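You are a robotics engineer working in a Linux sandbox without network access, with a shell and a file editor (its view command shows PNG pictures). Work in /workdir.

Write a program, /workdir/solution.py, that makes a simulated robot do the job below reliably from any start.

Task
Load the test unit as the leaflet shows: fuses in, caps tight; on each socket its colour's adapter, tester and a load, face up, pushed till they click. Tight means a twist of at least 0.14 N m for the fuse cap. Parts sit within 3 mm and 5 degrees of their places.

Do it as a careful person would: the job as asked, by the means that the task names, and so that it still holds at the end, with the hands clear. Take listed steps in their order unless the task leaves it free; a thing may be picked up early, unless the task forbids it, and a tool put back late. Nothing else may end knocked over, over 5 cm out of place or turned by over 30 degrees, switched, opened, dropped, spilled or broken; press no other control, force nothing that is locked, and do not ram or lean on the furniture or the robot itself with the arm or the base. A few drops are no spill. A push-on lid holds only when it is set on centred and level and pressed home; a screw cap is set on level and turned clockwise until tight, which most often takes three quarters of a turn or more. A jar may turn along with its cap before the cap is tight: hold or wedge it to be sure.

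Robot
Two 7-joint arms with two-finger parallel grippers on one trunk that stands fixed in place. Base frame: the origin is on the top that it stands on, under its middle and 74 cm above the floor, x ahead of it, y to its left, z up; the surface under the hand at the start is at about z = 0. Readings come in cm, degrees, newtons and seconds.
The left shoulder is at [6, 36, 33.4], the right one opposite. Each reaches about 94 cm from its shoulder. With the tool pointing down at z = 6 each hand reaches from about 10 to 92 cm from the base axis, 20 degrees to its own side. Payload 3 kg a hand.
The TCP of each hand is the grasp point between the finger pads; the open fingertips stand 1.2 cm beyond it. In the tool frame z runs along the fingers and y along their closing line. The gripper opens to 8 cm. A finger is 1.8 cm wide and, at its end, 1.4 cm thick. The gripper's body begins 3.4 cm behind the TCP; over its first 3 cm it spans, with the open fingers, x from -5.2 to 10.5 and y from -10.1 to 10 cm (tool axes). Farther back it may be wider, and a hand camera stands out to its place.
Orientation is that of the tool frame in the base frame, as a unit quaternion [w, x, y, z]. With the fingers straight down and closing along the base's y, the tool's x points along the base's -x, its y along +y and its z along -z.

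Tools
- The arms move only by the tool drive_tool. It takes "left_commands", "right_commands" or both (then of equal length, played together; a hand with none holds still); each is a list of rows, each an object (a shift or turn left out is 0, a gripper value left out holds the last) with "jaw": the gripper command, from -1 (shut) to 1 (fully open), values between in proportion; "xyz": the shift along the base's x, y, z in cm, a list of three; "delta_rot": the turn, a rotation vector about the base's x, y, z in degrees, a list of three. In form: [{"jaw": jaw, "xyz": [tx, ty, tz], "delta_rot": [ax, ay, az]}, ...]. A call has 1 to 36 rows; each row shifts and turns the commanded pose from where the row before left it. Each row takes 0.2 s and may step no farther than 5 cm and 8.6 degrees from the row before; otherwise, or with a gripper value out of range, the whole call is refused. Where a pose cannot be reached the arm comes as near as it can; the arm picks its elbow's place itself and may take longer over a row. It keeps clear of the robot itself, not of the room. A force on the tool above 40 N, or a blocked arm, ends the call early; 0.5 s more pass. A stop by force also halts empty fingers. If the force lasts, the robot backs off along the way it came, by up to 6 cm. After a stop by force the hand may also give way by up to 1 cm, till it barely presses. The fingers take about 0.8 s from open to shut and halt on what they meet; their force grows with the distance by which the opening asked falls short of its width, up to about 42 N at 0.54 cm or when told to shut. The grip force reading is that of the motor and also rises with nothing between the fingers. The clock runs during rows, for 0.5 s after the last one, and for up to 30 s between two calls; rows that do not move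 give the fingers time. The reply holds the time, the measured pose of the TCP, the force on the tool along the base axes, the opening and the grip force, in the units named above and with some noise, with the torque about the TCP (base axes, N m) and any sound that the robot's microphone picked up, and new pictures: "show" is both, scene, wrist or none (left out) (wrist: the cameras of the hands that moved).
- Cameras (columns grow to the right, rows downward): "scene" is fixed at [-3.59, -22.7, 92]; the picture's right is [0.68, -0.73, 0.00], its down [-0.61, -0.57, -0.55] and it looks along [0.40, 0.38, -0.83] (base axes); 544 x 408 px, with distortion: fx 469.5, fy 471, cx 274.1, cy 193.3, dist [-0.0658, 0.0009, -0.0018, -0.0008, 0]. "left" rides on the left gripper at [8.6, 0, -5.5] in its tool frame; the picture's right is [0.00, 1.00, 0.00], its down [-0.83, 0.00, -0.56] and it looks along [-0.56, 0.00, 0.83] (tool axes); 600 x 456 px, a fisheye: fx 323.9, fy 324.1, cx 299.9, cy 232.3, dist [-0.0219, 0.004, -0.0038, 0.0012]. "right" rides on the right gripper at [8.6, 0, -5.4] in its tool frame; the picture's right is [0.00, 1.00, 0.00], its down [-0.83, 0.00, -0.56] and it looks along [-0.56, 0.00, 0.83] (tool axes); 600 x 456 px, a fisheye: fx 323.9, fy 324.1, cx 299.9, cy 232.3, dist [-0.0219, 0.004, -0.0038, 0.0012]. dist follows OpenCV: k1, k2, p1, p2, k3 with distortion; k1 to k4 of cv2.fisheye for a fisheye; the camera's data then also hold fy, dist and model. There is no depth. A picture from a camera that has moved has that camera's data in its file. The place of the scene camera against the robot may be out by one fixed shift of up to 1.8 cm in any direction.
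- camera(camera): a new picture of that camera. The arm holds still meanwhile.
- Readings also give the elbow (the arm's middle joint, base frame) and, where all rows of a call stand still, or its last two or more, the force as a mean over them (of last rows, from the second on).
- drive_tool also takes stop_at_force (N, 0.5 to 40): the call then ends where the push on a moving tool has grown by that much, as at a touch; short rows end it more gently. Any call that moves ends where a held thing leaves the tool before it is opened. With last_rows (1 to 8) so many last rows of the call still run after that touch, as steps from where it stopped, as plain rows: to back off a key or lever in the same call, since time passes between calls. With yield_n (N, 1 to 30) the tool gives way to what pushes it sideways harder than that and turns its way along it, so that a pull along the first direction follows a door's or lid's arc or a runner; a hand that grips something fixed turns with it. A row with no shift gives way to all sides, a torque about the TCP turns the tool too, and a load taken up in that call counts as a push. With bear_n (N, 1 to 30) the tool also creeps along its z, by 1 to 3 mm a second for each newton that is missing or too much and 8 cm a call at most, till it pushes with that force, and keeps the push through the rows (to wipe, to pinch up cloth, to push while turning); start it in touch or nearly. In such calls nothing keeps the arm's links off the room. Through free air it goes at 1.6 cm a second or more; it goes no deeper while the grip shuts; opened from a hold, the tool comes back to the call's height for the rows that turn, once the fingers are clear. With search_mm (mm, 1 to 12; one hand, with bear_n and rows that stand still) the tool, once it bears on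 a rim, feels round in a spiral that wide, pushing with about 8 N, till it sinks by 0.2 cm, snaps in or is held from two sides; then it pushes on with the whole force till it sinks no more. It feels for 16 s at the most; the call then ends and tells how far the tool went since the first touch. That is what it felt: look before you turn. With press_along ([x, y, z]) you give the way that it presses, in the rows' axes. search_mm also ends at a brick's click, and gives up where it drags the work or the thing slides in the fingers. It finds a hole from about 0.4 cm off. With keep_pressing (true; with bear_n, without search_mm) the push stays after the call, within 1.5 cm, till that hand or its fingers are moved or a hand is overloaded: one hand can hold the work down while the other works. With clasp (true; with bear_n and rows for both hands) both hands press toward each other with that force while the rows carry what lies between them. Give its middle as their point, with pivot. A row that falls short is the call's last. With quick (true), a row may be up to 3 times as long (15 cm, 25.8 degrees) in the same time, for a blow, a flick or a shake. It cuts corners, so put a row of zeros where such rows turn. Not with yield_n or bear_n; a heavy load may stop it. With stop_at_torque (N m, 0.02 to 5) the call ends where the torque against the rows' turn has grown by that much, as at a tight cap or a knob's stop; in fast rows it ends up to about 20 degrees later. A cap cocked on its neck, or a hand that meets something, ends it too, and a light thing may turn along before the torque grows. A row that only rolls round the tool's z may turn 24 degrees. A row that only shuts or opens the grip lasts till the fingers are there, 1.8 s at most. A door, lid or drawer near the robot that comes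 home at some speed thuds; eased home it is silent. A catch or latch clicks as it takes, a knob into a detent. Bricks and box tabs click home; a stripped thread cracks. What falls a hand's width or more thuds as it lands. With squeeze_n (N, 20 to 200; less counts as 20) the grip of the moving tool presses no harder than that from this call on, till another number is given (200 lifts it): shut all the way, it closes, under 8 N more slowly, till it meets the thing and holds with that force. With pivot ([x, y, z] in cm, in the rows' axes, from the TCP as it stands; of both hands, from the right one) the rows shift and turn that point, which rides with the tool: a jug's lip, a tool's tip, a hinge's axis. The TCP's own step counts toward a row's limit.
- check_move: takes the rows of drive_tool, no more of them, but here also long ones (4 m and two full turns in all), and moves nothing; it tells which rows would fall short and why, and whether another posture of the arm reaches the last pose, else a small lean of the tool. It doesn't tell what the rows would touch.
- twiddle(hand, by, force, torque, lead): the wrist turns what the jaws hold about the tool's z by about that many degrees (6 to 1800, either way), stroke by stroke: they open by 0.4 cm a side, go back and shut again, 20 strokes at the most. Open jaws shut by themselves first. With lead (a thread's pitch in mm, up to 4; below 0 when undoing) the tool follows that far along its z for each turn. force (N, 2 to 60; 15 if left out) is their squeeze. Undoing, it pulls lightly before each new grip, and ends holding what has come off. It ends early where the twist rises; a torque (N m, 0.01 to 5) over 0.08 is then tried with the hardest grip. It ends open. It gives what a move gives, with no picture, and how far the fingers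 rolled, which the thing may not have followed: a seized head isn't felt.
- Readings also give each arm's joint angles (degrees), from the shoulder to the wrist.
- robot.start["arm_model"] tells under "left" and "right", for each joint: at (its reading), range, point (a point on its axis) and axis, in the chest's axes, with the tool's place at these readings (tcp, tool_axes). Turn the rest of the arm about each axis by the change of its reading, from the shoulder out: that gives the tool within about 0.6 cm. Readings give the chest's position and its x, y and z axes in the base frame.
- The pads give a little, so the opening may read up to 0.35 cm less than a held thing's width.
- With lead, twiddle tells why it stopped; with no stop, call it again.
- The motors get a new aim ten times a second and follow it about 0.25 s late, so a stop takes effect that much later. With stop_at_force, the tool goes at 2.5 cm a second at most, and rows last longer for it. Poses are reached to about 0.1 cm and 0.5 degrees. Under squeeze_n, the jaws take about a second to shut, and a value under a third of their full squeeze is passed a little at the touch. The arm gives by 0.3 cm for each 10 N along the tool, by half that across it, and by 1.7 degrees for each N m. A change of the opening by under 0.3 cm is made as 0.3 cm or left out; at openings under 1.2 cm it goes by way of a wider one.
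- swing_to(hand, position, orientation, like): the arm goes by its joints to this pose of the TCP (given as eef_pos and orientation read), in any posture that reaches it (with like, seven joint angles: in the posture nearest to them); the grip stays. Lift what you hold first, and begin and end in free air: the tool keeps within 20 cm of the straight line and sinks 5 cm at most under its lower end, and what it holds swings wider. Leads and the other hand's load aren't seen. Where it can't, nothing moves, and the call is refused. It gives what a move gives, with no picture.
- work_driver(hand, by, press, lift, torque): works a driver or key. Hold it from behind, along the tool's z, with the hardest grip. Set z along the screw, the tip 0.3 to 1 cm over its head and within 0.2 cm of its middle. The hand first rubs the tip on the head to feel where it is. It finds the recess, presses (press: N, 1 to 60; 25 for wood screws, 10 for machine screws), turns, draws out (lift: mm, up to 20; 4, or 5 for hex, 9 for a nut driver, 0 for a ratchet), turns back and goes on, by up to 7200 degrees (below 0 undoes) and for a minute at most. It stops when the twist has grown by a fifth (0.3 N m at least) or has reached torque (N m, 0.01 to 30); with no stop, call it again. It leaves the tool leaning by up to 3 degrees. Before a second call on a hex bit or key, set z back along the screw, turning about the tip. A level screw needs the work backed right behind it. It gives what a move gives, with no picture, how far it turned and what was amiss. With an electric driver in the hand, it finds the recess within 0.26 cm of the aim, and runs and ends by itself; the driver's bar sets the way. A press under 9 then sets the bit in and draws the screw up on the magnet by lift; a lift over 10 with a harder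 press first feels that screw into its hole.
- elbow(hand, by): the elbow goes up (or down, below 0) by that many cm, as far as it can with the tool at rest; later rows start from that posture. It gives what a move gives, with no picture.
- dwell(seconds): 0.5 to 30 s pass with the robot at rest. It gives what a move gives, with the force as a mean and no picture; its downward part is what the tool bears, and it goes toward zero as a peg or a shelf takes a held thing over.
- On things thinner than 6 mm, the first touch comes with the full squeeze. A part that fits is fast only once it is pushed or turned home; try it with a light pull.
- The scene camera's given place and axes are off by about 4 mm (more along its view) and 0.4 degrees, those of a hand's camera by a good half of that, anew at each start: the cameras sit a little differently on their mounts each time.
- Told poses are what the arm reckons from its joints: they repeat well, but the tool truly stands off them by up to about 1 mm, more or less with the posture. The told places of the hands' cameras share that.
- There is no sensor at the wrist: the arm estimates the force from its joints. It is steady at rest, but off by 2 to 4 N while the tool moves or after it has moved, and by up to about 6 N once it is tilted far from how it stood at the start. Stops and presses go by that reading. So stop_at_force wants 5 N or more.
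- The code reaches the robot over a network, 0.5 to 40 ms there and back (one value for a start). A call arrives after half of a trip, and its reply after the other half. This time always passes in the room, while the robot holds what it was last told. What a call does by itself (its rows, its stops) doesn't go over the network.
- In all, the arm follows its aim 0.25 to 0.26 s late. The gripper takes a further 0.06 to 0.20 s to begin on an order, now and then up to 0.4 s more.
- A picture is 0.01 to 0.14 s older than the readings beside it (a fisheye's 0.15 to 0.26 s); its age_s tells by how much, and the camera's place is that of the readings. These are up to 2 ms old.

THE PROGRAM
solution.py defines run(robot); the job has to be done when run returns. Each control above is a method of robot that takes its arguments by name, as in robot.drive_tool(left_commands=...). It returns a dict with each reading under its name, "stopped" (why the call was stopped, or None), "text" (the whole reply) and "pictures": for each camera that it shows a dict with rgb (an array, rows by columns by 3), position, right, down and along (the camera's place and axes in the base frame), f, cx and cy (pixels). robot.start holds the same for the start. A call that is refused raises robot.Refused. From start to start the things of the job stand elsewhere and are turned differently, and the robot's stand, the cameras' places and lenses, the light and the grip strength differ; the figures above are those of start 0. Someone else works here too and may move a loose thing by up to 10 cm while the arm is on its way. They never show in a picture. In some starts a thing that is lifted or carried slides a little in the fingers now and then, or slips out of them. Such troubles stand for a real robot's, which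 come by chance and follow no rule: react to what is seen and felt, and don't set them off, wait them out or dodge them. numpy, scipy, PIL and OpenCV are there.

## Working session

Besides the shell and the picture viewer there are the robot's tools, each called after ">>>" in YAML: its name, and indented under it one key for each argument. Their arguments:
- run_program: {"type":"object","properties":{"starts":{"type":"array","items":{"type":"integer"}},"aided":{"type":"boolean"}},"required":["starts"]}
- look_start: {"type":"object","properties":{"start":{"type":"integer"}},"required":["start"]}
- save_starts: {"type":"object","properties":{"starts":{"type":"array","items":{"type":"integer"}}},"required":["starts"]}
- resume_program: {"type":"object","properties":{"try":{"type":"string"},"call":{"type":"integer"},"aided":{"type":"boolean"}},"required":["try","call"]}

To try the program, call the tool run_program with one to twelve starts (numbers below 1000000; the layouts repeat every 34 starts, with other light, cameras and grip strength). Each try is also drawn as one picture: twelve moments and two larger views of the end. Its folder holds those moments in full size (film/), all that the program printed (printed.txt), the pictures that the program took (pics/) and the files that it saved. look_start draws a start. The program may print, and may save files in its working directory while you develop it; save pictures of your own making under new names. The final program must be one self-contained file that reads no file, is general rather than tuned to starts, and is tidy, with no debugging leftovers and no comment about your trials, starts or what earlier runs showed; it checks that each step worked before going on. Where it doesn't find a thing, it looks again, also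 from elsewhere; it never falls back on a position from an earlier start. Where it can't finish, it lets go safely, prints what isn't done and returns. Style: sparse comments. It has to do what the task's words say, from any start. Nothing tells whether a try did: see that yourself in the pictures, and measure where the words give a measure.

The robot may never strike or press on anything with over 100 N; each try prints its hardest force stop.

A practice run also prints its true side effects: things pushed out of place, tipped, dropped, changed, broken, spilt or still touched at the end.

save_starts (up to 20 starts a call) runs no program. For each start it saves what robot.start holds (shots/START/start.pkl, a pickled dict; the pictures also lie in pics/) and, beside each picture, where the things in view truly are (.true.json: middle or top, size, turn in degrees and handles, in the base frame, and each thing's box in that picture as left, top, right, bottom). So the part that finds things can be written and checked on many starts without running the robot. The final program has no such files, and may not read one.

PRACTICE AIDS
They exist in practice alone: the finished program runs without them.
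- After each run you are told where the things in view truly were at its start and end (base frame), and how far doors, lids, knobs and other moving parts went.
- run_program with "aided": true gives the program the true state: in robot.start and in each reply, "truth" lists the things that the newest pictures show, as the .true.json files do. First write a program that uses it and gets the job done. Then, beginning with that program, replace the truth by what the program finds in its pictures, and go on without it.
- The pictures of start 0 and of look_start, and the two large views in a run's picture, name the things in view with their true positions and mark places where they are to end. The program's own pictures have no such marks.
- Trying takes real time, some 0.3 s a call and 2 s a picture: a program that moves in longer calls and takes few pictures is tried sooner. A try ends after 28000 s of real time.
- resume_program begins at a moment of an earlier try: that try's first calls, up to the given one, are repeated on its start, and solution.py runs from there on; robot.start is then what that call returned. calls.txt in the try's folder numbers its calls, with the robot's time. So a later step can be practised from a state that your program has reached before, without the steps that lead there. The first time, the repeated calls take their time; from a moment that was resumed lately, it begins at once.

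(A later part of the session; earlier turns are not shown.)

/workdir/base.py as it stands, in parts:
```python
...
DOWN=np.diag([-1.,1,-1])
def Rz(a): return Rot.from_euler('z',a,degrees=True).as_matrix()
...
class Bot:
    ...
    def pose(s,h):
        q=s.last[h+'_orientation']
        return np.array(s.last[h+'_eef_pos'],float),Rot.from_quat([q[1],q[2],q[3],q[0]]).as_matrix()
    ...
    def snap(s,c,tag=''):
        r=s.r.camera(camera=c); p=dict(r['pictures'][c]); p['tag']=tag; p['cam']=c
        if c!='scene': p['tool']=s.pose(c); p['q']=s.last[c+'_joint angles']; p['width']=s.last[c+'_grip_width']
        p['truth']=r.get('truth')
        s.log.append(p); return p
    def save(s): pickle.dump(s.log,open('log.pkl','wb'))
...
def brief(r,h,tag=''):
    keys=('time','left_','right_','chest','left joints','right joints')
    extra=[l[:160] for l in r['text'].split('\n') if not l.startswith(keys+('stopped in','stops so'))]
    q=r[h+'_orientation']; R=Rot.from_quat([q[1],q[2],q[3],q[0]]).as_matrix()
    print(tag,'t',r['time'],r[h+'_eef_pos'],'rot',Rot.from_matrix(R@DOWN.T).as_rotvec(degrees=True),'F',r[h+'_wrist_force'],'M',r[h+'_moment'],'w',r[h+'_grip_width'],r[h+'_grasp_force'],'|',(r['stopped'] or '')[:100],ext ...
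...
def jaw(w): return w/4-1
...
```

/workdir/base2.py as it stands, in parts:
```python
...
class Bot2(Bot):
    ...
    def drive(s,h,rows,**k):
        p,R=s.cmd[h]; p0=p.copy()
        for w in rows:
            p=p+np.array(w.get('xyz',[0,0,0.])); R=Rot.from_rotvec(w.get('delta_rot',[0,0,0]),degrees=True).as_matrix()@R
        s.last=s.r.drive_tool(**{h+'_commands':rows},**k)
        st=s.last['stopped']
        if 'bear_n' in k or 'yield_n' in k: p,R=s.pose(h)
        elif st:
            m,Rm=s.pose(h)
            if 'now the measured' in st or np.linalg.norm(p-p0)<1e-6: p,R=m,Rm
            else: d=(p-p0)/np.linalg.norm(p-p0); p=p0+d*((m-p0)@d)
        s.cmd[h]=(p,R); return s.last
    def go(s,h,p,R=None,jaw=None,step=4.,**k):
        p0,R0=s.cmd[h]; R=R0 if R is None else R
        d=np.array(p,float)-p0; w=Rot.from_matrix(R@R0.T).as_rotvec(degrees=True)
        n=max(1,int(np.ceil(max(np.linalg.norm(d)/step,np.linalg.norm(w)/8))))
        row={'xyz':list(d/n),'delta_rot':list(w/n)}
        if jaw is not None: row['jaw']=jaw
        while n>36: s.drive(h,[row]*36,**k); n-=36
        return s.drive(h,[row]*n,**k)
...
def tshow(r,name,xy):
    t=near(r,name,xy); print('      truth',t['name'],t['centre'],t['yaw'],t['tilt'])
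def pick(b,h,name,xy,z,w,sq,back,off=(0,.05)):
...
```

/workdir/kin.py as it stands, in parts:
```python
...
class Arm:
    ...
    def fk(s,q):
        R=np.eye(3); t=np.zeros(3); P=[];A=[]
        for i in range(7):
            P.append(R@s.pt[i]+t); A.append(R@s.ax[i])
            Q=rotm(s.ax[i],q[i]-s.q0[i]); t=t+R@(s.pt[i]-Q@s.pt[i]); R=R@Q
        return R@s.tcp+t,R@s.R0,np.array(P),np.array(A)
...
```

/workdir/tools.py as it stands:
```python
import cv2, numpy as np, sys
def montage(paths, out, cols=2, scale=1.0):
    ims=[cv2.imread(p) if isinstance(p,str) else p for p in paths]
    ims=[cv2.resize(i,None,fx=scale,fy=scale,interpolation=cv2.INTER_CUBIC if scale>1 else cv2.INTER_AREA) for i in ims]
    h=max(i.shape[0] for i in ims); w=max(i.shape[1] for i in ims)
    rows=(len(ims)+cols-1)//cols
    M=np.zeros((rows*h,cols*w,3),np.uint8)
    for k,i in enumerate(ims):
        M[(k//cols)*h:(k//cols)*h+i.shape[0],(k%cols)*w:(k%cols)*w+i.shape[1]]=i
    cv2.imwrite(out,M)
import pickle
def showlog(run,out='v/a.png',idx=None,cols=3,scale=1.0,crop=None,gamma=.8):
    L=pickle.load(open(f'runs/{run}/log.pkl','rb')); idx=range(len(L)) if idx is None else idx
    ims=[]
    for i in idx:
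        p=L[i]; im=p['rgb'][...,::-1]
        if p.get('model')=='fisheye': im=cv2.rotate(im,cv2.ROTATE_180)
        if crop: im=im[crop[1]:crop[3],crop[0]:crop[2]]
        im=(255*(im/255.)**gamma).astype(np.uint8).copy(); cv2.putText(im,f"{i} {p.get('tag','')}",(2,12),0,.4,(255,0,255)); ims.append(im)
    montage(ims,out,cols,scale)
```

>>> run_program:
  starts: [0]
  aided: true

```text
start 0: the program ran to its end; ended at 65 s after 58 calls; force stops 1, the hardest at 40 N; side effects: none; picture: runs/016_start0/film.png
truly, at the start (base frame, cm): cartridge fuse middle [43.7, 33.0, 1.9], turned 73.0 degrees; cartridge fuse middle [39.8, 3.7, 1.9], turned 166.0 degrees; cartridge fuse middle [36.3, 21.1, 1.9], turned -79.0 degrees; cartridge fuse middle [14.0, -1.0, 1.9], turned -179.0 degrees; power adapter middle [38.0, 39.8, 1.6], turned -85.0 degrees; usb tester middle [23.4, -12.2, 0.8], turned -78.0 degrees; load resistor middle [32.0, 10.0, 1.0], turned -114.0 degrees; fuse cap middle [18.2, 20.8, 1.4], turned -49.0 degrees; power adapter middle [28.6, 40.0, 1.6], turned -94.0 degrees; usb tester middle [22.1, 1.3, 0.8], turned -91.0 degrees; load resistor middle [37.0, -9.4, 1.0], turned -114.0 degrees; fuse cap middle [43.2, 20.6, 1.4], turned -102.0 degrees; power adapter middle [38.4, 47.0, 1.6], turned -87.0 degrees; usb tester middle [37.1, -2.0, 0.8], turned -93.0 degrees; load resistor middle [39.8, 11.8, 1.0], turned -117.0 degrees; fuse cap middle [38.9, 58.0, 1.4], turned 112.0 degrees
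truly, at the end (base frame, cm): cartridge fuse middle [43.7, 33.0, 1.9], turned 73.0 degrees; cartridge fuse middle [39.8, 3.7, 1.9], turned 166.0 degrees; cartridge fuse middle [27.0, 15.0, 1.9], turned -79.0 degrees; cartridge fuse middle [14.0, -1.0, 1.9], turned -179.0 degrees; power adapter middle [38.0, 39.8, 1.6], turned -85.0 degrees; usb tester middle [23.4, -12.2, 0.8], turned -78.0 degrees; load resistor middle [32.0, 10.0, 1.0], turned -114.0 degrees; fuse cap middle [18.2, 20.8, 1.4], turned -49.0 degrees; power adapter middle [28.6, 40.0, 1.6], turned -94.0 degrees; usb tester middle [22.1, 1.3, 0.8], turned -91.0 degrees; load resistor middle [37.0, -9.4, 1.0], turned -114.0 degrees; fuse cap middle [26.0, 6.9, 1.4], turned -104.0 degrees; power adapter middle [38.4, 47.0, 1.6], turned -87.0 degrees; usb tester middle [37.1, -2.0, 0.8], turned -93.0 degrees; load resistor middle [39.8, 11.8, 1.0], turned -117.0 degrees; fuse cap middle [38.9, 58.0, 1.4], turned 112.0 degrees
39.8, 1.6] -85.0 90
push t 47.5 [31.22, 14.22, 3.47] rot [-0.11  0.   -0.23] F [-1.2, 1.0, -0.2] M [-0.16, -0.09, 0.0] w 0.0 32.4 |  []
      truth power adapter [38.0, 39.8, 1.6] -85.0 90
push t 48.6 [31.46, 14.3, 3.45] rot [-0.11  0.   -0.23] F [-0.9, 0.4, -0.2] M [-0.14, 0.0, 0.02] w 0.0 32.1 |  []
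      truth power adapter [38.0, 39.8, 1.6] -85.0 90
push t 49.8 [31.65, 14.24, 3.45] rot [-0.11  0.   -0.23] F [-1.5, 0.4, 0.4] M [-0.14, -0.01, 0.06] w 0.0 31.9 |  []
      truth power adapter [38.0, 39.8, 1.6] -85.0 90
push t 50.9 [31.78, 14.22, 3.46] rot [-0.11  0.   -0.23] F [-1.6, 0.4, 0.1] M [-0.1, -0.05, 0.06] w 0.0 31.6 |  []
      truth power adapter [38.0, 39.8, 1.6] -85.0 90
push t 52.0 [32.03, 14.21, 3.47] rot [-0.11  0.   -0.23] F [-1.9, -0.5, 0.2] M [0.01, -0.13, 0.11] w 0.0 31.8 |  []
      truth power adapter [38.0, 39.8, 1.6] -85.0 90
push t 53.2 [32.22, 14.28, 3.46] rot [-0.11  0.   -0.23] F [-1.0, -0.3, 0.1] M [-0.03, -0.15, 0.07] w 0.0 31.8 |  []
      truth power adapter [38.0, 39.8, 1.6] -85.0 90
push t 54.3 [32.41, 14.22, 3.45] rot [-0.11  0.   -0.23] F [-1.1, -1.4, -0.5] M [0.13, -0.11, -0.01] w 0.0 32.2 |  []
      truth power adapter [38.0, 39.8, 1.6] -85.0 90
push t 55.4 [32.59, 14.26, 3.44] rot [-0.11  0.   -0.23] F [-1.0, -1.4, -0.3] M [0.07, -0.17, 0.0] w 0.0 31.6 |  []
      truth power adapter [38.0, 39.8, 1.6] -85.0 90
push t 56.5 [32.88, 14.26, 3.46] rot [-0.11  0.   -0.23] F [-1.0, -0.9, 0.3] M [-0.08, -0.2, 0.01] w 0.0 32.1 |  []
      truth power adapter [38.0, 39.8, 1.6] -85.0 90
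push t 57.7 [33.02, 14.26, 3.43] rot [-0.11  0.   -0.23] F [-1.1, -0.8, -0.1] M [-0.1, -0.15, -0.02] w 0.0 31.9 |  []
      truth power adapter [38.0, 39.8, 1.6] -85.0 90
push t 58.8 [33.25, 14.25, 3.49] rot [-0.11  0.   -0.23] F [-0.7, -1.3, 0.1] M [-0.06, -0.11, 0.01] w 0.0 31.1 |  []
      truth power adapter [38.0, 39.8, 1.6] -85.0 90
push t 59.9 [33.38, 14.22, 3.5] rot [-0.11  0.   -0.23] F [-0.8, -1.1, 0.5] M [-0.08, -0.08, -0.03] w 0.0 31.9 |  []
      truth power adapter [38.0, 39.8, 1.6] -85.0 90
push t 61.0 [33.64, 14.26, 3.49] rot [-0.11  0.   -0.23] F [-1.0, -0.2, -0.2] M [-0.12, -0.15, 0.02] w 0.0 31.4 |  []
      truth power adapter [38.0, 39.8, 1.6] -85.0 90
push t 62.2 [33.79, 14.26, 3.48] rot [-0.11  0.   -0.23] F [-1.1, 0.1, -0.3] M [-0.14, -0.18, -0.02] w 0.0 31.4 |  []
      truth power adapter [38.0, 39.8, 1.6] -85.0 90
      truth power adapter [38.0, 39.8, 1.6] -85.0 90
      truth power adapter [38.0, 39.8, 1.6] -85.0 90
```

```bash
cd /workdir && python3 -c "
from tools import *
showlog('016_start0',cols=3,scale=.9)"; tail -30 runs/016_start0/calls.txt | head -12
```

```text
29 40.0 s drive_tool
30 40.0 s camera
31 40.9 s drive_tool
32 41.0 s camera
33 42.1 s drive_tool
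34 43.4 s drive_tool
35 43.4 s camera
36 44.1 s drive_tool
37 44.1 s camera
38 45.3 s drive_tool
39 46.4 s drive_tool
40 47.5 s drive_tool
```

```bash
cd /workdir && head -16 runs/016_start0/printed.txt | cut -c1-330; cat runs/016_start0/calls.txt | head -34 | tr '\n' ';'
```

```text
at t 38.6 [26.44, 19.84, 5.01] rot [-0.11  0.   -1.49] F [-1.1, -0.4, 1.3] M [0.07, -0.14, -0.01] w 6.19 0.0 | stopped in row 1 (left hand): the force on the tool changed by as much as was asked; the commanded p []
shut t 40.0 [26.44, 19.83, 5.0] rot [-0.11  0.   -1.49] F [-1.0, -0.4, 0.1] M [0.1, -0.15, 0.0] w 0.0 31.3 |  []
      truth power adapter [28.6, 40.0, 1.6] -94.0 90
 t 40.9 [26.37, 19.83, 13.0] rot [-0.11 -0.11 -1.49] F [-0.9, -0.7, 0.3] M [0.12, -0.13, -0.14] w 0.0 31.5 |  []
      truth power adapter [28.6, 40.0, 1.6] -94.0 90
low t 44.1 [30.59, 14.26, 3.45] rot [-0.11  0.11 -0.23] F [-0.3, -0.3, 0.7] M [0.08, -0.07, 0.03] w 0.0 32.1 |  []
      truth power adapter [38.0, 39.8, 1.6] -85.0 90
push t 45.3 [30.87, 14.25, 3.49] rot [-0.11  0.   -0.23] F [-1.0, 0.5, 0.3] M [-0.15, -0.07, -0.06] w 0.0 31.8 |  []
      truth power adapter [38.0, 39.8, 1.6] -85.0 90
push t 46.4 [31.01, 14.26, 3.48] rot [-0.11  0.   -0.23] F [-1.1, 0.6, 0.3] M [-0.23, -0.06, -0.05] w 0.0 31.7 |  []
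      truth power adapter [38.0, 39.8, 1.6] -85.0 90
push t 47.5 [31.22, 14.22, 3.47] rot [-0.11  0.   -0.23] F [-1.2, 1.0, -0.2] M [-0.16, -0.09, 0.0] w 0.0 32.4 |  []
      truth power adapter [38.0, 39.8, 1.6] -85.0 90
push t 48.6 [31.46, 14.3, 3.45] rot [-0.11  0.   -0.23] F [-0.9, 0.4, -0.2] M [-0.14, 0.0, 0.02] w 0.0 32.1 |  []
      truth power adapter [38.0, 39.8, 1.6] -85.0 90
push t 49.8 [31.65, 14.24, 3.45] rot [-0.11  0.   -0.23] F [-1.5, 0.4, 0.4] M [-0.14, -0.01, 0.06] w 0.0 31.9 |  []
1 2.0 s drive_tool;2 2.9 s drive_tool;3 4.0 s drive_tool;4 6.0 s drive_tool;5 8.0 s drive_tool;6 9.1 s drive_tool;7 10.3 s drive_tool;8 12.1 s drive_tool;9 13.4 s drive_tool;10 14.7 s drive_tool;11 16.9 s drive_tool;12 18.4 s drive_tool;13 19.3 s drive_tool;14 20.4 s drive_tool;15 22.8 s drive_tool;16 25.0 s drive_tool;17 26.2 s drive_tool;18 27.9 s drive_tool;19 29.1 s drive_tool;20 30.3 s drive_tool;21 31.2 s drive_tool;22 32.5 s drive_tool;23 33.3 s drive_tool;24 35.2 s drive_tool;25 36.2 s drive_tool;26 37.4 s drive_tool;27 38.6 s drive_tool;28 38.6 s camera;29 40.0 s drive_tool;30 40.0 s camera;31 40.9 s drive_tool;32 41.0 s camera;33 42.1 s drive_tool;34 43.4 s drive_tool;
```

View /workdir/v/a.png

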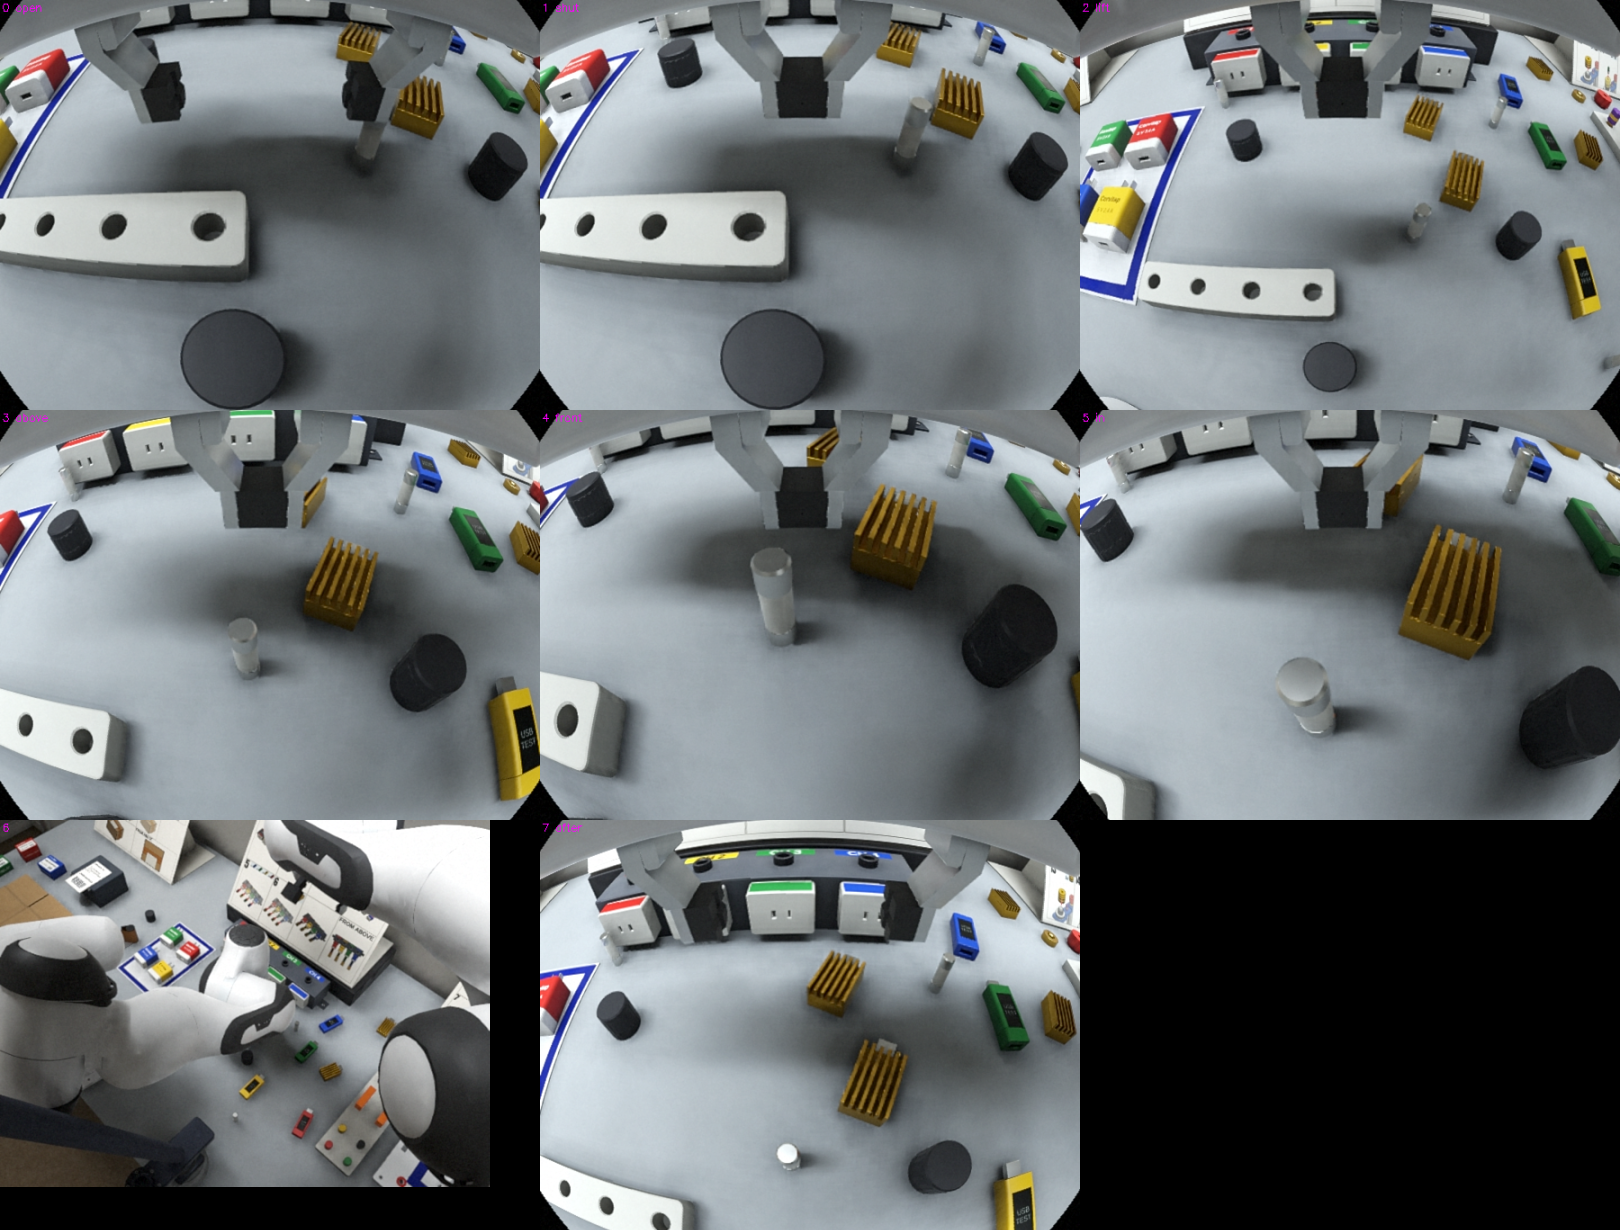

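```bash
cd /workdir && cat > solution.py <<'E'
import sys,os; sys.path.insert(0,'/workdir')
from base2 import *
def run(robot):
    b=Bot2(robot); h='left'
    print(robot.start['text'])
    r=b.go(h,[27.2,40.1,13],Rz(-4)@DOWN,jaw=jaw(6.2)); print(r['text'])
    r=b.drive(h,[{}]*3); print(r['text'])
E
```

```text
(no output)
```

>>> resume_program:
  try: "016_start0"
  call: 23
  aided: true

```text
start 0: the program ran to its end; ended at 36 s after 2 calls; force stops 1, the hardest at 40 N; side effects: none; picture: runs/017_start0/film.png
truly, at the start (base frame, cm): cartridge fuse middle [43.7, 33.0, 1.9], turned 73.0 degrees; cartridge fuse middle [39.8, 3.7, 1.9], turned 166.0 degrees; cartridge fuse middle [36.3, 21.1, 1.9], turned -79.0 degrees; cartridge fuse middle [14.0, -1.0, 1.9], turned -179.0 degrees; power adapter middle [38.0, 39.8, 1.6], turned -85.0 degrees; usb tester middle [23.4, -12.2, 0.8], turned -78.0 degrees; load resistor middle [32.0, 10.0, 1.0], turned -114.0 degrees; fuse cap middle [18.2, 20.8, 1.4], turned -49.0 degrees; power adapter middle [28.6, 40.0, 1.6], turned -94.0 degrees; usb tester middle [22.1, 1.3, 0.8], turned -91.0 degrees; load resistor middle [37.0, -9.4, 1.0], turned -114.0 degrees; fuse cap middle [43.2, 20.6, 1.4], turned -102.0 degrees; power adapter middle [38.4, 47.0, 1.6], turned -87.0 degrees; usb tester middle [37.1, -2.0, 0.8], turned -93.0 degrees; load resistor middle [39.8, 11.8, 1.0], turned -117.0 degrees; fuse cap middle [38.9, 58.0, 1.4], turned 112.0 degrees
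truly, at the end (base frame, cm): cartridge fuse middle [43.7, 33.0, 1.9], turned 73.0 degrees; cartridge fuse middle [39.8, 3.7, 1.9], turned 166.0 degrees; cartridge fuse middle [27.0, 15.0, 1.9], turned -79.0 degrees; cartridge fuse middle [14.0, -1.0, 1.9], turned -179.0 degrees; power adapter middle [38.0, 39.8, 1.6], turned -85.0 degrees; usb tester middle [23.4, -12.2, 0.8], turned -78.0 degrees; load resistor middle [32.0, 10.0, 1.0], turned -114.0 degrees; fuse cap middle [18.2, 20.8, 1.4], turned -49.0 degrees; power adapter middle [28.6, 40.0, 1.6], turned -94.0 degrees; usb tester middle [22.1, 1.3, 0.8], turned -91.0 degrees; load resistor middle [37.0, -9.4, 1.0], turned -114.0 degrees; fuse cap middle [26.0, 6.9, 1.4], turned -104.0 degrees; power adapter middle [38.4, 47.0, 1.6], turned -87.0 degrees; usb tester middle [37.1, -2.0, 0.8], turned -93.0 degrees; load resistor middle [39.8, 11.8, 1.0], turned -117.0 degrees; fuse cap middle [38.9, 58.0, 1.4], turned 112.0 degrees
eft_moment: [0.04, -0.24, -0.16]
left_grip_width: 4.49
left_grasp_force: 0.1
left_joint angles: [11.4, -11.2, 49.1, 164.3, 20.7, 24.6, 41.2]
left_elbow: [3.9, 30.11, 65.4]
right_eef_pos: [47.75, 8.58, 35.85]
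right_orientation: [0.0, 0.0, 1.0, 0.0]
right_wrist_force: [-0.6, -0.4, -0.5]
right_moment: [-0.04, -0.08, -0.07]
right_grip_width: 7.99
right_grasp_force: 0.1
right_joint angles: [7.2, 13.2, 43.4, 101.8, -9.7, 68.8, 53.3]
right_elbow: [18.2, -28.7, 62.81]
left joints allow a turn about the tool's z of: [260.0, -110.0]
chest position: [-0.01, -0.01, 33.38]
chest axes: [[1.0, 0.0, 0.0], [0.0, 1.0, 0.0], [0.0, 0.0, 1.0]]
stops so far: 1, the hardest at 40 N
time: 35.2
left_eef_pos: [26.42, 19.83, 12.91]
left_orientation: [0.0, 0.013, 1.0, 0.001]
left_wrist_force: [-1.1, 0.3, -0.1]
left_moment: [-0.03, -0.15, -0.11]
left_grip_width: 6.19
left_grasp_force: 0.1
left_joint angles: [-17.2, -73.3, 84.6, 173.8, 82.7, 73.9, -12.2]
left_elbow: [-20.3, 19.3, 43.19]
left hand out of reach, approached as far as the arm can: row 4 (row 4: joint 4 at its end (1 is at the shoulder); short by 2.0 cm and 0.0 degrees)
right_eef_pos: [47.73, 8.6, 35.84]
right_orientation: [0.0, -0.001, 1.0, 0.0]
right_wrist_force: [-0.5, 0.0, -0.7]
right_moment: [0.08, 0.0, -0.06]
right_grip_width: 7.99
right_grasp_force: 0.1
right_joint angles: [7.2, 13.2, 43.4, 101.8, -9.7, 68.8, 53.3]
right_elbow: [18.2, -28.7, 62.81]
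left joints allow a turn about the tool's z of: [190.0, -130.0]
chest position: [-0.01, -0.01, 33.38]
chest axes: [[1.0, 0.0001, 0.0], [-0.0001, 1.0, 0.0], [0.0, 0.0, 1.0]]
stops so far: 1, the hardest at 40 N
time: 36.3
left_eef_pos: [26.41, 19.8, 12.93]
left_orientation: [-0.001, 0.013, 1.0, 0.001]
left_wrist_force: [-1.1, 0.5, 0.0]
left_mean force: [-1.04, 0.43, -0.06]
left_moment: [-0.04, -0.16, -0.12]
left_grip_width: 6.19
left_grasp_force: 0.0
left_joint angles: [-17.2, -73.2, 84.5, 173.8, 82.6, 73.9, -12.2]
left_elbow: [-20.29, 19.29, 43.31]
right_eef_pos: [47.73, 8.6, 35.85]
right_orientation: [0.0, -0.001, 1.0, 0.0]
right_wrist_force: [-0.5, 0.0, -0.7]
right_mean force: [-0.55, 0.02, -0.7]
right_moment: [0.06, -0.02, -0.06]
right_grip_width: 7.99
right_grasp_force: 0.0
right_joint angles: [7.2, 13.2, 43.4, 101.8, -9.7, 68.8, 53.3]
right_elbow: [18.2, -28.7, 62.81]
left joints allow a turn about the tool's z of: [190.0, -130.0]
chest position: [-0.01, -0.01, 33.38]
chest axes: [[1.0, 0.0, 0.0], [0.0, 1.0, 0.0], [0.0, 0.0, 1.0]]
stops so far: 1, the hardest at 40 N
```

```bash
cd /workdir && cut -c1-300 runs/017_start0/printed.txt | grep -v 'chest\|moment\|grasp_force'
```

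```text
time: 33.3
left_eef_pos: [25.95, 7.06, 13.01]
left_orientation: [0.0, -0.001, 1.0, 0.001]
left_wrist_force: [-1.6, 0.1, -1.4]
left_grip_width: 4.49
left_joint angles: [11.4, -11.2, 49.1, 164.3, 20.7, 24.6, 41.2]
left_elbow: [3.9, 30.11, 65.4]
right_eef_pos: [47.75, 8.58, 35.85]
right_orientation: [0.0, 0.0, 1.0, 0.0]
right_wrist_force: [-0.6, -0.4, -0.5]
right_grip_width: 7.99
right_joint angles: [7.2, 13.2, 43.4, 101.8, -9.7, 68.8, 53.3]
right_elbow: [18.2, -28.7, 62.81]
left joints allow a turn about the tool's z of: [260.0, -110.0]
stops so far: 1, the hardest at 40 N
time: 35.2
left_eef_pos: [26.42, 19.83, 12.91]
left_orientation: [0.0, 0.013, 1.0, 0.001]
left_wrist_force: [-1.1, 0.3, -0.1]
left_grip_width: 6.19
left_joint angles: [-17.2, -73.3, 84.6, 173.8, 82.7, 73.9, -12.2]
left_elbow: [-20.3, 19.3, 43.19]
left hand out of reach, approached as far as the arm can: row 4 (row 4: joint 4 at its end (1 is at the shoulder); short by 2.0 cm and 0.0 degrees)
right_eef_pos: [47.73, 8.6, 35.84]
right_orientation: [0.0, -0.001, 1.0, 0.0]
right_wrist_force: [-0.5, 0.0, -0.7]
right_grip_width: 7.99
right_joint angles: [7.2, 13.2, 43.4, 101.8, -9.7, 68.8, 53.3]
right_elbow: [18.2, -28.7, 62.81]
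left joints allow a turn about the tool's z of: [190.0, -130.0]
stops so far: 1, the hardest at 40 N
time: 36.3
left_eef_pos: [26.41, 19.8, 12.93]
left_orientation: [-0.001, 0.013, 1.0, 0.001]
left_wrist_force: [-1.1, 0.5, 0.0]
left_mean force: [-1.04, 0.43, -0.06]
left_grip_width: 6.19
left_joint angles: [-17.2, -73.2, 84.5, 173.8, 82.6, 73.9, -12.2]
left_elbow: [-20.29, 19.29, 43.31]
right_eef_pos: [47.73, 8.6, 35.85]
right_orientation: [0.0, -0.001, 1.0, 0.0]
right_wrist_force: [-0.5, 0.0, -0.7]
right_mean force: [-0.55, 0.02, -0.7]
right_grip_width: 7.99
right_joint angles: [7.2, 13.2, 43.4, 101.8, -9.7, 68.8, 53.3]
right_elbow: [18.2, -28.7, 62.81]
left joints allow a turn about the tool's z of: [190.0, -130.0]
stops so far: 1, the hardest at 40 N
```

```bash
cd /workdir && cat > t1.py <<'E'
import pickle,numpy as np
from kin import *
from base import *
s=pickle.load(open('shots/0/start.pkl','rb'))
A=Arm(s,'left')
print(np.degrees(A.q0)); print(A.pt); print(A.ax); print(A.tcp); print(A.R0)
for q in ([-17.2,-73.3,84.6,173.8,82.7,73.9,-12.2],[11.4,-11.2,49.1,164.3,20.7,24.6,41.2],[0,0,0,90,0,90,0],[0,0,0,174,0,20,0]):
    x,R,P,Ax=A.fk(np.radians(q)); print(q,'\n tcp',x,'\n',P,'\n',Ax)
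E
python3 t1.py
```

```text
[  3.   -48.72 -12.87 164.37 -10.74  64.02  -0.84]
[[  5.99  35.99  33.38]
 [  5.99  35.99  33.38]
 [-17.73  37.23  54.23]
 [-12.33  38.79  60.28]
 [ 25.71  40.88  50.74]
 [ 25.71  40.88  50.74]
 [ 34.51  41.    40.04]]
[[ 0.    0.   -1.  ]
 [ 0.05  1.    0.  ]
 [ 0.75 -0.04 -0.66]
 [-0.1   0.98 -0.17]
 [-0.9  -0.01  0.44]
 [-0.01  1.    0.  ]
 [ 0.   -0.    1.  ]]
[34.51 41.01 30.04]
[[-1.  0.  0.]
 [ 0.  1.  0.]
 [ 0.  0. -1.]]
[-17.2, -73.3, 84.6, 173.8, 82.7, 73.9, -12.2] 
 tcp [26.46 19.86 12.92] 
 [[  5.99  35.99  33.38]
 [  5.99  35.99  33.38]
 [-22.93  27.03  42.46]
 [-20.28  19.25  43.21]
 [ 17.79  18.18  33.61]
 [ 17.79  18.18  33.61]
 [ 26.44  19.83  22.92]] 
 [[ 0.    0.   -1.  ]
 [-0.3   0.96  0.  ]
 [ 0.91  0.28 -0.29]
 [ 0.25  0.17  0.95]
 [-0.94 -0.18  0.28]
 [-0.19  0.98  0.  ]
 [-0.   -0.    1.  ]]
[11.4, -11.2, 49.1, 164.3, 20.7, 24.6, 41.2] 
 tcp [25.97  7.06 12.97] 
 [[ 5.99 35.99 33.38]
 [ 5.99 35.99 33.38]
 [-0.03 37.2  64.38]
 [ 3.94 30.03 65.43]
 [19.36 12.8  33.69]
 [19.36 12.8  33.69]
 [25.98  7.04 22.97]] 
 [[ 0.    0.   -1.  ]
 [ 0.2   0.98  0.  ]
 [ 0.19 -0.04 -0.98]
 [ 0.86  0.5   0.15]
 [-0.31  0.27  0.91]
 [ 0.66  0.75  0.  ]
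 [ 0.   -0.    1.  ]]
[0, 0, 0, 90, 0, 90, 0] 
 tcp [61.44 36.   52.52] 
 [[ 5.99 35.99 33.38]
 [ 5.99 35.99 33.38]
 [ 5.99 35.99 64.99]
 [14.25 35.99 64.99]
 [52.65 36.   73.23]
 [52.65 36.   73.23]
 [61.45 35.99 62.52]] 
 [[ 0.  0. -1.]
 [-0.  1.  0.]
 [ 0.  0. -1.]
 [-0.  1. -0.]
 [-1. -0.  0.]
 [-0.  1. -0.]
 [ 0.  0.  1.]]
[0, 0, 0, 174, 0, 20, 0] 
 tcp [29.98 35.99  5.44] 
 [[ 5.99 35.99 33.38]
 [ 5.99 35.99 33.38]
 [ 5.99 35.99 64.99]
 [14.25 35.99 64.99]
 [26.46 35.99 27.66]
 [26.46 35.99 27.66]
 [32.4  35.99 15.15]] 
 [[ 0.    0.   -1.  ]
 [-0.    1.    0.  ]
 [ 0.    0.   -1.  ]
 [-0.    1.   -0.  ]
 [-0.1  -0.    0.99]
 [ 0.    1.    0.  ]
 [ 0.24 -0.    0.97]]
```

```bash
cd /workdir && python3 - <<'E'
s=open('base2.py').read()
s=s.replace("        s.cmd[h]=(p,R); return s.last","""        if 'out of reach' in s.last['text'] or (st and 'as was asked' not in st):
            print('  !!',[l[:200] for l in s.last['text'].split('\\n') if 'out of reach' in l or l.startswith('stopped')],s.pose(h)[0],'cmd',p)
            if 'out of reach' in s.last['text']: p,R=s.pose(h)
        s.cmd[h]=(p,R); return s.last""")
open('base2.py','w').write(s)
E
cat > solution.py <<'E'
import sys,os; sys.path.insert(0,'/workdir')
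from base2 import *
def run(robot):
    b=Bot2(robot); h='left'
    b.go('right',[35,-30,35]); b.go(h,[38,20,13])
    name='power adapter'
    pick(b,h,name,(38,40),2.0,6.2,200,1.4)
    y=23.75+.05
    b.go(h,[39.5,y,13],DOWN);b.go(h,[39.5,y,7],DOWN); b.snap(h,'above')
    brief(b.go(h,[39.5,y,3.5],DOWN),h,'low'); tshow(b.last,name,(38,y)); b.snap(h,'front')
    for i in range(18):
        r=b.drive(h,[{'xyz':[.2,0,0]},{},{}]); brief(r,h,'push'); tshow(r,name,(41,y))
        if r['stopped'] or r['left_wrist_force'][0]<-30: break
    b.snap(h,'in'); b.snap('scene')
    b.drive(h,[{'jaw':jaw(6)}]); tshow(b.last,name,(41,y))
    b.go(h,b.cmd[h][0]+[0,0,8]); tshow(b.last,name,(41,y)); b.snap(h,'after')
    b.save()
E
```

```text
(no output)
```

>>> resume_program:
  try: "016_start0"
  call: 23
  aided: true

```text
start 0: the program ran to its end; ended at 73 s after 39 calls; force stops 0; side effects: none; picture: runs/018_start0/film.png
truly, at the start (base frame, cm): cartridge fuse middle [43.7, 33.0, 1.9], turned 73.0 degrees; cartridge fuse middle [39.8, 3.7, 1.9], turned 166.0 degrees; cartridge fuse middle [36.3, 21.1, 1.9], turned -79.0 degrees; cartridge fuse middle [14.0, -1.0, 1.9], turned -179.0 degrees; power adapter middle [38.0, 39.8, 1.6], turned -85.0 degrees; usb tester middle [23.4, -12.2, 0.8], turned -78.0 degrees; load resistor middle [32.0, 10.0, 1.0], turned -114.0 degrees; fuse cap middle [18.2, 20.8, 1.4], turned -49.0 degrees; power adapter middle [28.6, 40.0, 1.6], turned -94.0 degrees; usb tester middle [22.1, 1.3, 0.8], turned -91.0 degrees; load resistor middle [37.0, -9.4, 1.0], turned -114.0 degrees; fuse cap middle [43.2, 20.6, 1.4], turned -102.0 degrees; power adapter middle [38.4, 47.0, 1.6], turned -87.0 degrees; usb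 tester middle [37.1, -2.0, 0.8], turned -93.0 degrees; load resistor middle [39.8, 11.8, 1.0], turned -117.0 degrees; fuse cap middle [38.9, 58.0, 1.4], turned 112.0 degrees
truly, at the end (base frame, cm): cartridge fuse middle [43.7, 33.0, 1.9], turned 73.0 degrees; cartridge fuse middle [39.8, 3.7, 1.9], turned 166.0 degrees; cartridge fuse middle [27.0, 15.0, 1.9], turned -79.0 degrees; cartridge fuse middle [14.0, -1.0, 1.9], turned -179.0 degrees; power adapter middle [43.3, 23.8, 3.2], turned -90.0 degrees; usb tester middle [23.4, -12.2, 0.8], turned -78.0 degrees; load resistor middle [32.0, 10.0, 1.0], turned -114.0 degrees; fuse cap middle [18.2, 20.8, 1.4], turned -49.0 degrees; power adapter middle [28.6, 40.0, 1.6], turned -94.0 degrees; usb tester middle [22.1, 1.3, 0.8], turned -91.0 degrees; load resistor middle [37.0, -9.4, 1.0], turned -114.0 degrees; fuse cap middle [26.0, 6.9, 1.4], turned -104.0 degrees; power adapter middle [38.4, 47.0, 1.6], turned -87.0 degrees; usb tester middle [37.1, -2.0, 0.8], turned -93.0 degrees; load resistor middle [39.8, 11.8, 1.0], turned -117.0 degrees; fuse cap middle [38.9, 58.0, 1.4], turned 112.0 degrees
0.28, 23.79, 3.46] rot [ 0.    0.11 -0.11] F [-1.4, -0.3, 0.6] M [-0.11, -0.14, -0.01] w 4.37 41.6 |  []
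      truth power adapter [41.7, 23.8, 3.1] -90.0 90
push t 55.8 [40.42, 23.83, 3.54] rot [ 0.    0.11 -0.11] F [-6.8, -0.6, 1.6] M [-0.16, -0.24, -0.03] w 4.37 41.9 |  []
      truth power adapter [41.8, 23.8, 3.2] -90.0 90
push t 57.0 [40.42, 23.83, 3.54] rot [ 0.11  0.11 -0.23] F [-10.6, -0.6, 2.5] M [-0.16, -0.27, -0.01] w 4.37 42.2 |  []
      truth power adapter [41.8, 23.8, 3.2] -90.0 90
push t 58.1 [40.43, 23.83, 3.55] rot [ 0.11  0.23 -0.34] F [-16.8, -2.1, 4.2] M [-0.16, -0.32, -0.03] w 4.37 41.7 |  []
      truth power adapter [41.8, 23.8, 3.2] -91.0 90
push t 59.2 [40.43, 23.82, 3.55] rot [ 0.23  0.23 -0.11] F [-23.9, -0.4, 8.3] M [-0.08, -0.41, 0.09] w 4.37 41.6 |  []
      truth power adapter [41.8, 23.8, 3.2] -90.0 90
push t 60.3 [41.19, 23.79, 3.58] rot [-0.11  0.   -0.34] F [-6.7, -2.2, 2.2] M [-0.19, -0.31, -0.03] w 4.37 42.1 |  []
      truth power adapter [42.6, 23.8, 3.2] -91.0 90
push t 61.5 [41.31, 23.79, 3.53] rot [ 0.   -0.11 -0.34] F [-10.3, -1.6, 4.1] M [-0.26, -0.32, 0.04] w 4.37 42.4 |  []
      truth power adapter [42.7, 23.8, 3.2] -90.0 90
push t 62.6 [41.39, 23.78, 3.53] rot [ 0.   -0.11 -0.23] F [-13.8, -2.6, 5.0] M [-0.27, -0.32, 0.01] w 4.37 41.8 |  []
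      truth power adapter [42.8, 23.8, 3.2] -90.0 90
push t 63.7 [41.47, 23.78, 3.55] rot [ 0.   -0.11 -0.23] F [-16.9, -1.6, 6.0] M [-0.28, -0.28, 0.02] w 4.37 42.2 |  []
      truth power adapter [42.8, 23.8, 3.2] -90.0 90
push t 64.8 [41.68, 23.75, 3.55] rot [ 0.   -0.11 -0.11] F [-14.2, -0.8, 5.6] M [-0.31, -0.22, 0.12] w 4.37 42.3 |  []
      truth power adapter [43.1, 23.8, 3.2] -90.0 90
push t 66.0 [41.9, 23.75, 3.56] rot [0.   0.23 0.  ] F [-15.3, -0.8, 4.3] M [-0.3, -0.05, 0.13] w 4.37 42.5 |  ['heard: snap']
      truth power adapter [43.3, 23.8, 3.2] -90.0 90
push t 67.1 [41.91, 23.75, 3.56] rot [0.   0.23 0.  ] F [-20.4, -0.9, 5.7] M [-0.32, -0.08, 0.17] w 4.37 42.2 |  []
      truth power adapter [43.3, 23.8, 3.2] -90.0 90
push t 68.2 [41.91, 23.75, 3.56] rot [0.11 0.23 0.11] F [-25.3, -0.5, 9.9] M [-0.33, -0.12, 0.2] w 4.37 42.4 |  []
      truth power adapter [43.3, 23.8, 3.2] -90.0 90
push t 69.3 [41.91, 23.75, 3.56] rot [0.11 0.46 0.  ] F [-30.8, -2.9, 8.9] M [-0.34, -0.16, 0.24] w 4.37 42.0 |  []
      truth power adapter [43.3, 23.8, 3.2] -90.0 90
      truth power adapter [43.3, 23.8, 3.2] -90.0 90
      truth power adapter [43.3, 23.8, 3.2] -90.0 90
```

```bash
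cd /workdir && cut -c1-250 runs/018_start0/printed.txt | head -12;  python3 -c "
from tools import *
showlog('018_start0',cols=3,scale=.9)"; cat runs/018_start0/calls.txt | tail -42 | tr '\n' ';'
```

```text
at t 44.1 [36.63, 39.78, 1.98] rot [0.   0.   5.04] F [-0.4, -0.2, 0.2] M [0.0, -0.08, 0.03] w 6.19 0.0 |  []
shut t 45.6 [36.64, 39.77, 1.98] rot [0.   0.   5.04] F [-0.3, -0.2, 0.2] M [0.0, -0.08, 0.03] w 4.37 42.2 |  []
      truth power adapter [38.0, 39.9, 1.6] -85.0 90
 t 46.8 [36.54, 39.84, 12.91] rot [0.   0.11 5.04] F [0.1, 0.3, 0.1] M [0.0, -0.02, -0.11] w 4.37 42.1 |  []
      truth power adapter [37.9, 39.9, 12.5] -85.0 90
low t 50.2 [39.52, 23.76, 3.5] rot [-0.11  0.   -0.11] F [-1.9, -0.2, 0.3] M [-0.01, -0.2, 0.08] w 4.37 42.2 |  []
      truth power adapter [40.9, 23.8, 3.1] -90.0 90
push t 51.3 [39.7, 23.81, 3.5] rot [ 0.    0.11 -0.11] F [-1.7, -0.2, 0.4] M [-0.01, -0.18, 0.04] w 4.37 41.7 |  []
      truth power adapter [41.1, 23.8, 3.1] -90.0 90
push t 52.5 [39.85, 23.81, 3.47] rot [ 0.    0.11 -0.11] F [-1.1, -0.2, 0.7] M [0.0, -0.09, 0.0] w 4.37 42.7 |  []
      truth power adapter [41.2, 23.8, 3.1] -90.0 90
push t 53.6 [40.14, 23.8, 3.47] rot [ 0.    0.11 -0.11] F [-1.5, -0.1, 0.8] M [-0.09, -0.15, -0.02] w 4.37 42.1 |  []
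21 31.2 s drive_tool;22 32.5 s drive_tool;23 33.3 s drive_tool;24 36.0 s drive_tool;25 37.5 s drive_tool;26 38.2 s drive_tool;27 39.9 s drive_tool;28 40.9 s drive_tool;29 42.0 s drive_tool;30 44.1 s drive_tool;31 44.2 s camera;32 45.6 s drive_tool;33 45.6 s camera;34 46.8 s drive_tool;35 46.8 s camera;36 48.5 s drive_tool;37 49.4 s drive_tool;38 49.4 s camera;39 50.2 s drive_tool;40 50.2 s camera;41 51.3 s drive_tool;42 52.5 s drive_tool;43 53.6 s drive_tool;44 54.7 s drive_tool;45 55.8 s drive_tool;46 57.0 s drive_tool;47 58.1 s drive_tool;48 59.2 s drive_tool;49 60.3 s drive_tool;50 61.5 s drive_tool;51 62.6 s drive_tool;52 63.7 s drive_tool;53 64.8 s drive_tool;54 66.0 s drive_tool;55 67.1 s drive_tool;56 68.2 s drive_tool;57 69.3 s drive_tool;58 69.4 s camera;59 69.4 s camera;60 71.6 s drive_tool;61 72.6 s drive_tool;62 72.6 s camera;
```

```bash
cd /workdir && cat > solution.py <<'E'
import sys,os; sys.path.insert(0,'/workdir')
from base2 import *
def run(robot):
    b=Bot2(robot); h='left'
    b.go(h,[36,15,13]); b.go(h,[30,5,13])
    name='usb tester'
    pick(b,h,name,(22.1,1.3),1.4,4.2,200,.8)
    y=23.75+.03
    b.go(h,[30,5,13]);b.go(h,[35,y,13],DOWN);b.go(h,[35,y,7],DOWN); b.snap(h,'above')
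    brief(b.go(h,[35,y,3.8],DOWN),h,'low'); tshow(b.last,name,(36,y)); b.snap(h,'front')
    for dy,dz in [(0,0),(.1,0),(.2,0),(.3,0),(.4,0),(-.1,0),(-.2,0),(-.3,0),(-.4,0),(0,.1),(0,.2),(0,.3),(0,.4),(0,-.1),(0,-.2),(0,-.3),(0,-.4)]:
        b.go(h,[35.3,y+dy,3.8+dz]); r0=b.last
        r=b.go(h,[36.6,y+dy,3.8+dz],stop_at_force=9,step=.2); print(dy,dz,r0['left_eef_pos'],end=' '); brief(r,h,''); 
        b.go(h,[35,y+dy,3.8+dz])
    b.go(h,[35.3,y,3.8]); tshow(b.last,name,(36,y)); b.snap(h,'near')
    for i in range(18):
        r=b.drive(h,[{'xyz':[.2,0,0]},{},{}]); brief(r,h,'push'); tshow(r,name,(38,y))
        if r['stopped'] or r['left_wrist_force'][0]<-25: break
    b.snap(h,'in'); b.snap('scene')
    b.drive(h,[{'jaw':jaw(4)}]); tshow(b.last,name,(41,y))
    b.go(h,b.cmd[h][0]+[0,0,8]); tshow(b.last,name,(41,y)); b.snap(h,'after')
    b.save()
E
```

```text
(no output)
```

>>> resume_program:
  try: "018_start0"
  call: 61
  aided: true

```text
start 0: the program ran to its end; ended at 166 s after 89 calls; force stops 0; side effects: none; picture: runs/019_start0/film.png
truly, at the start (base frame, cm): cartridge fuse middle [43.7, 33.0, 1.9], turned 73.0 degrees; cartridge fuse middle [39.8, 3.7, 1.9], turned 166.0 degrees; cartridge fuse middle [36.3, 21.1, 1.9], turned -79.0 degrees; cartridge fuse middle [14.0, -1.0, 1.9], turned -179.0 degrees; power adapter middle [38.0, 39.8, 1.6], turned -85.0 degrees; usb tester middle [23.4, -12.2, 0.8], turned -78.0 degrees; load resistor middle [32.0, 10.0, 1.0], turned -114.0 degrees; fuse cap middle [18.2, 20.8, 1.4], turned -49.0 degrees; power adapter middle [28.6, 40.0, 1.6], turned -94.0 degrees; usb tester middle [22.1, 1.3, 0.8], turned -91.0 degrees; load resistor middle [37.0, -9.4, 1.0], turned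 -114.0 degrees; fuse cap middle [43.2, 20.6, 1.4], turned -102.0 degrees; power adapter middle [38.4, 47.0, 1.6], turned -87.0 degrees; usb tester middle [37.1, -2.0, 0.8], turned -93.0 degrees; load resistor middle [39.8, 11.8, 1.0], turned -117.0 degrees; fuse cap middle [38.9, 58.0, 1.4], turned 112.0 degrees
truly, at the end (base frame, cm): cartridge fuse middle [43.7, 33.0, 1.9], turned 73.0 degrees; cartridge fuse middle [39.8, 3.7, 1.9], turned 166.0 degrees; cartridge fuse middle [27.0, 15.0, 1.9], turned -79.0 degrees; cartridge fuse middle [14.0, -1.0, 1.9], turned -179.0 degrees; power adapter middle [43.3, 23.8, 3.2], turned -90.0 degrees; usb tester middle [23.4, -12.2, 0.8], turned -78.0 degrees; load resistor middle [32.0, 10.0, 1.0], turned -114.0 degrees; fuse cap middle [18.2, 20.8, 1.4], turned -49.0 degrees; power adapter middle [28.6, 40.0, 1.6], turned -94.0 degrees; usb tester middle [37.7, 23.8, 3.2], turned -90.0 degrees; load resistor middle [37.0, -9.4, 1.0], turned -114.0 degrees; fuse cap middle [26.0, 6.9, 1.4], turned -104.0 degrees; power adapter middle [38.4, 47.0, 1.6], turned -87.0 degrees; usb tester middle [37.1, -2.0, 0.8], turned -93.0 degrees; load resistor middle [39.8, 11.8, 1.0], turned -117.0 degrees; fuse cap middle [38.9, 58.0, 1.4], turned 112.0 degrees
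11] F [-0.9, -0.4, 0.2] M [0.0, -0.01, 0.19] w 2.3 41.8 | stopped in row 7 (left hand): the force on the tool changed by as much as was asked; the commanded p []
      truth usb tester [36.0, 23.9, 3.2] -90.0 90
push t 149.7 [35.47, 23.83, 3.77] rot [ 0.    0.34 -0.11] F [-0.4, 0.8, 0.0] M [-0.2, -0.15, 0.07] w 2.3 41.8 |  []
      truth usb tester [36.1, 23.9, 3.2] -90.0 90
push t 150.8 [35.7, 23.83, 3.77] rot [ 0.    0.34 -0.11] F [0.1, 0.6, 0.0] M [-0.17, -0.02, 0.16] w 2.3 41.6 |  []
      truth usb tester [36.4, 23.9, 3.2] -90.0 90
push t 151.9 [35.94, 23.9, 3.76] rot [ 0.    0.34 -0.11] F [0.1, 0.6, 0.1] M [-0.26, 0.0, 0.12] w 2.3 41.9 |  []
      truth usb tester [36.6, 23.9, 3.2] -90.0 90
push t 153.1 [36.06, 23.89, 3.82] rot [ 0.    0.46 -0.11] F [-1.9, 0.3, -0.1] M [-0.24, 0.17, 0.09] w 2.3 41.6 |  []
      truth usb tester [36.7, 23.9, 3.2] -90.0 90
push t 154.2 [36.19, 23.83, 3.78] rot [ 0.    0.46 -0.11] F [-2.9, 0.9, 0.6] M [-0.28, 0.18, 0.09] w 2.3 42.2 |  []
      truth usb tester [36.8, 23.8, 3.2] -90.0 90
push t 155.3 [36.33, 23.84, 3.76] rot [ 0.    0.46 -0.23] F [-5.8, -0.4, 0.2] M [-0.24, 0.16, 0.02] w 2.3 41.9 |  []
      truth usb tester [37.0, 23.9, 3.2] -90.0 90
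push t 156.4 [36.45, 23.8, 3.72] rot [ 0.    0.46 -0.23] F [-7.1, 0.3, 1.5] M [-0.32, 0.06, 0.01] w 2.3 41.9 |  []
      truth usb tester [37.1, 23.8, 3.1] -90.0 90
push t 157.6 [36.55, 23.83, 3.73] rot [ 0.    0.57 -0.46] F [-11.3, -1.0, 1.1] M [-0.33, 0.05, -0.08] w 2.3 42.1 |  []
      truth usb tester [37.2, 23.9, 3.2] -90.0 90
push t 158.7 [36.59, 23.82, 3.75] rot [ 0.    0.69 -0.46] F [-14.0, -1.4, 1.5] M [-0.29, 0.03, -0.03] w 2.3 41.7 |  []
      truth usb tester [37.3, 23.8, 3.1] -90.0 90
push t 159.8 [36.97, 23.84, 3.78] rot [ 0.    0.46 -0.34] F [-9.8, -1.9, 0.9] M [-0.21, -0.08, -0.09] w 2.3 42.0 |  ['heard: snap']
      truth usb tester [37.6, 23.9, 3.2] -90.0 90
push t 160.9 [37.01, 23.84, 3.76] rot [ 0.    0.46 -0.46] F [-15.2, -2.9, 2.3] M [-0.19, -0.16, -0.07] w 2.3 41.3 |  []
      truth usb tester [37.7, 23.8, 3.2] -90.0 90
push t 162.1 [37.02, 23.82, 3.77] rot [ 0.11  0.57 -0.46] F [-20.0, -3.0, 4.2] M [-0.14, -0.23, -0.08] w 2.3 42.0 |  []
      truth usb tester [37.7, 23.8, 3.2] -90.0 90
push t 163.2 [37.04, 23.8, 3.79] rot [ 0.23  0.8  -0.34] F [-26.8, -2.4, 4.6] M [-0.14, -0.21, -0.05] w 2.3 41.9 |  []
      truth usb tester [37.7, 23.8, 3.2] -90.0 90
      truth usb tester [37.7, 23.8, 3.2] -90.0 90
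      truth usb tester [37.7, 23.8, 3.2] -90.0 90
```

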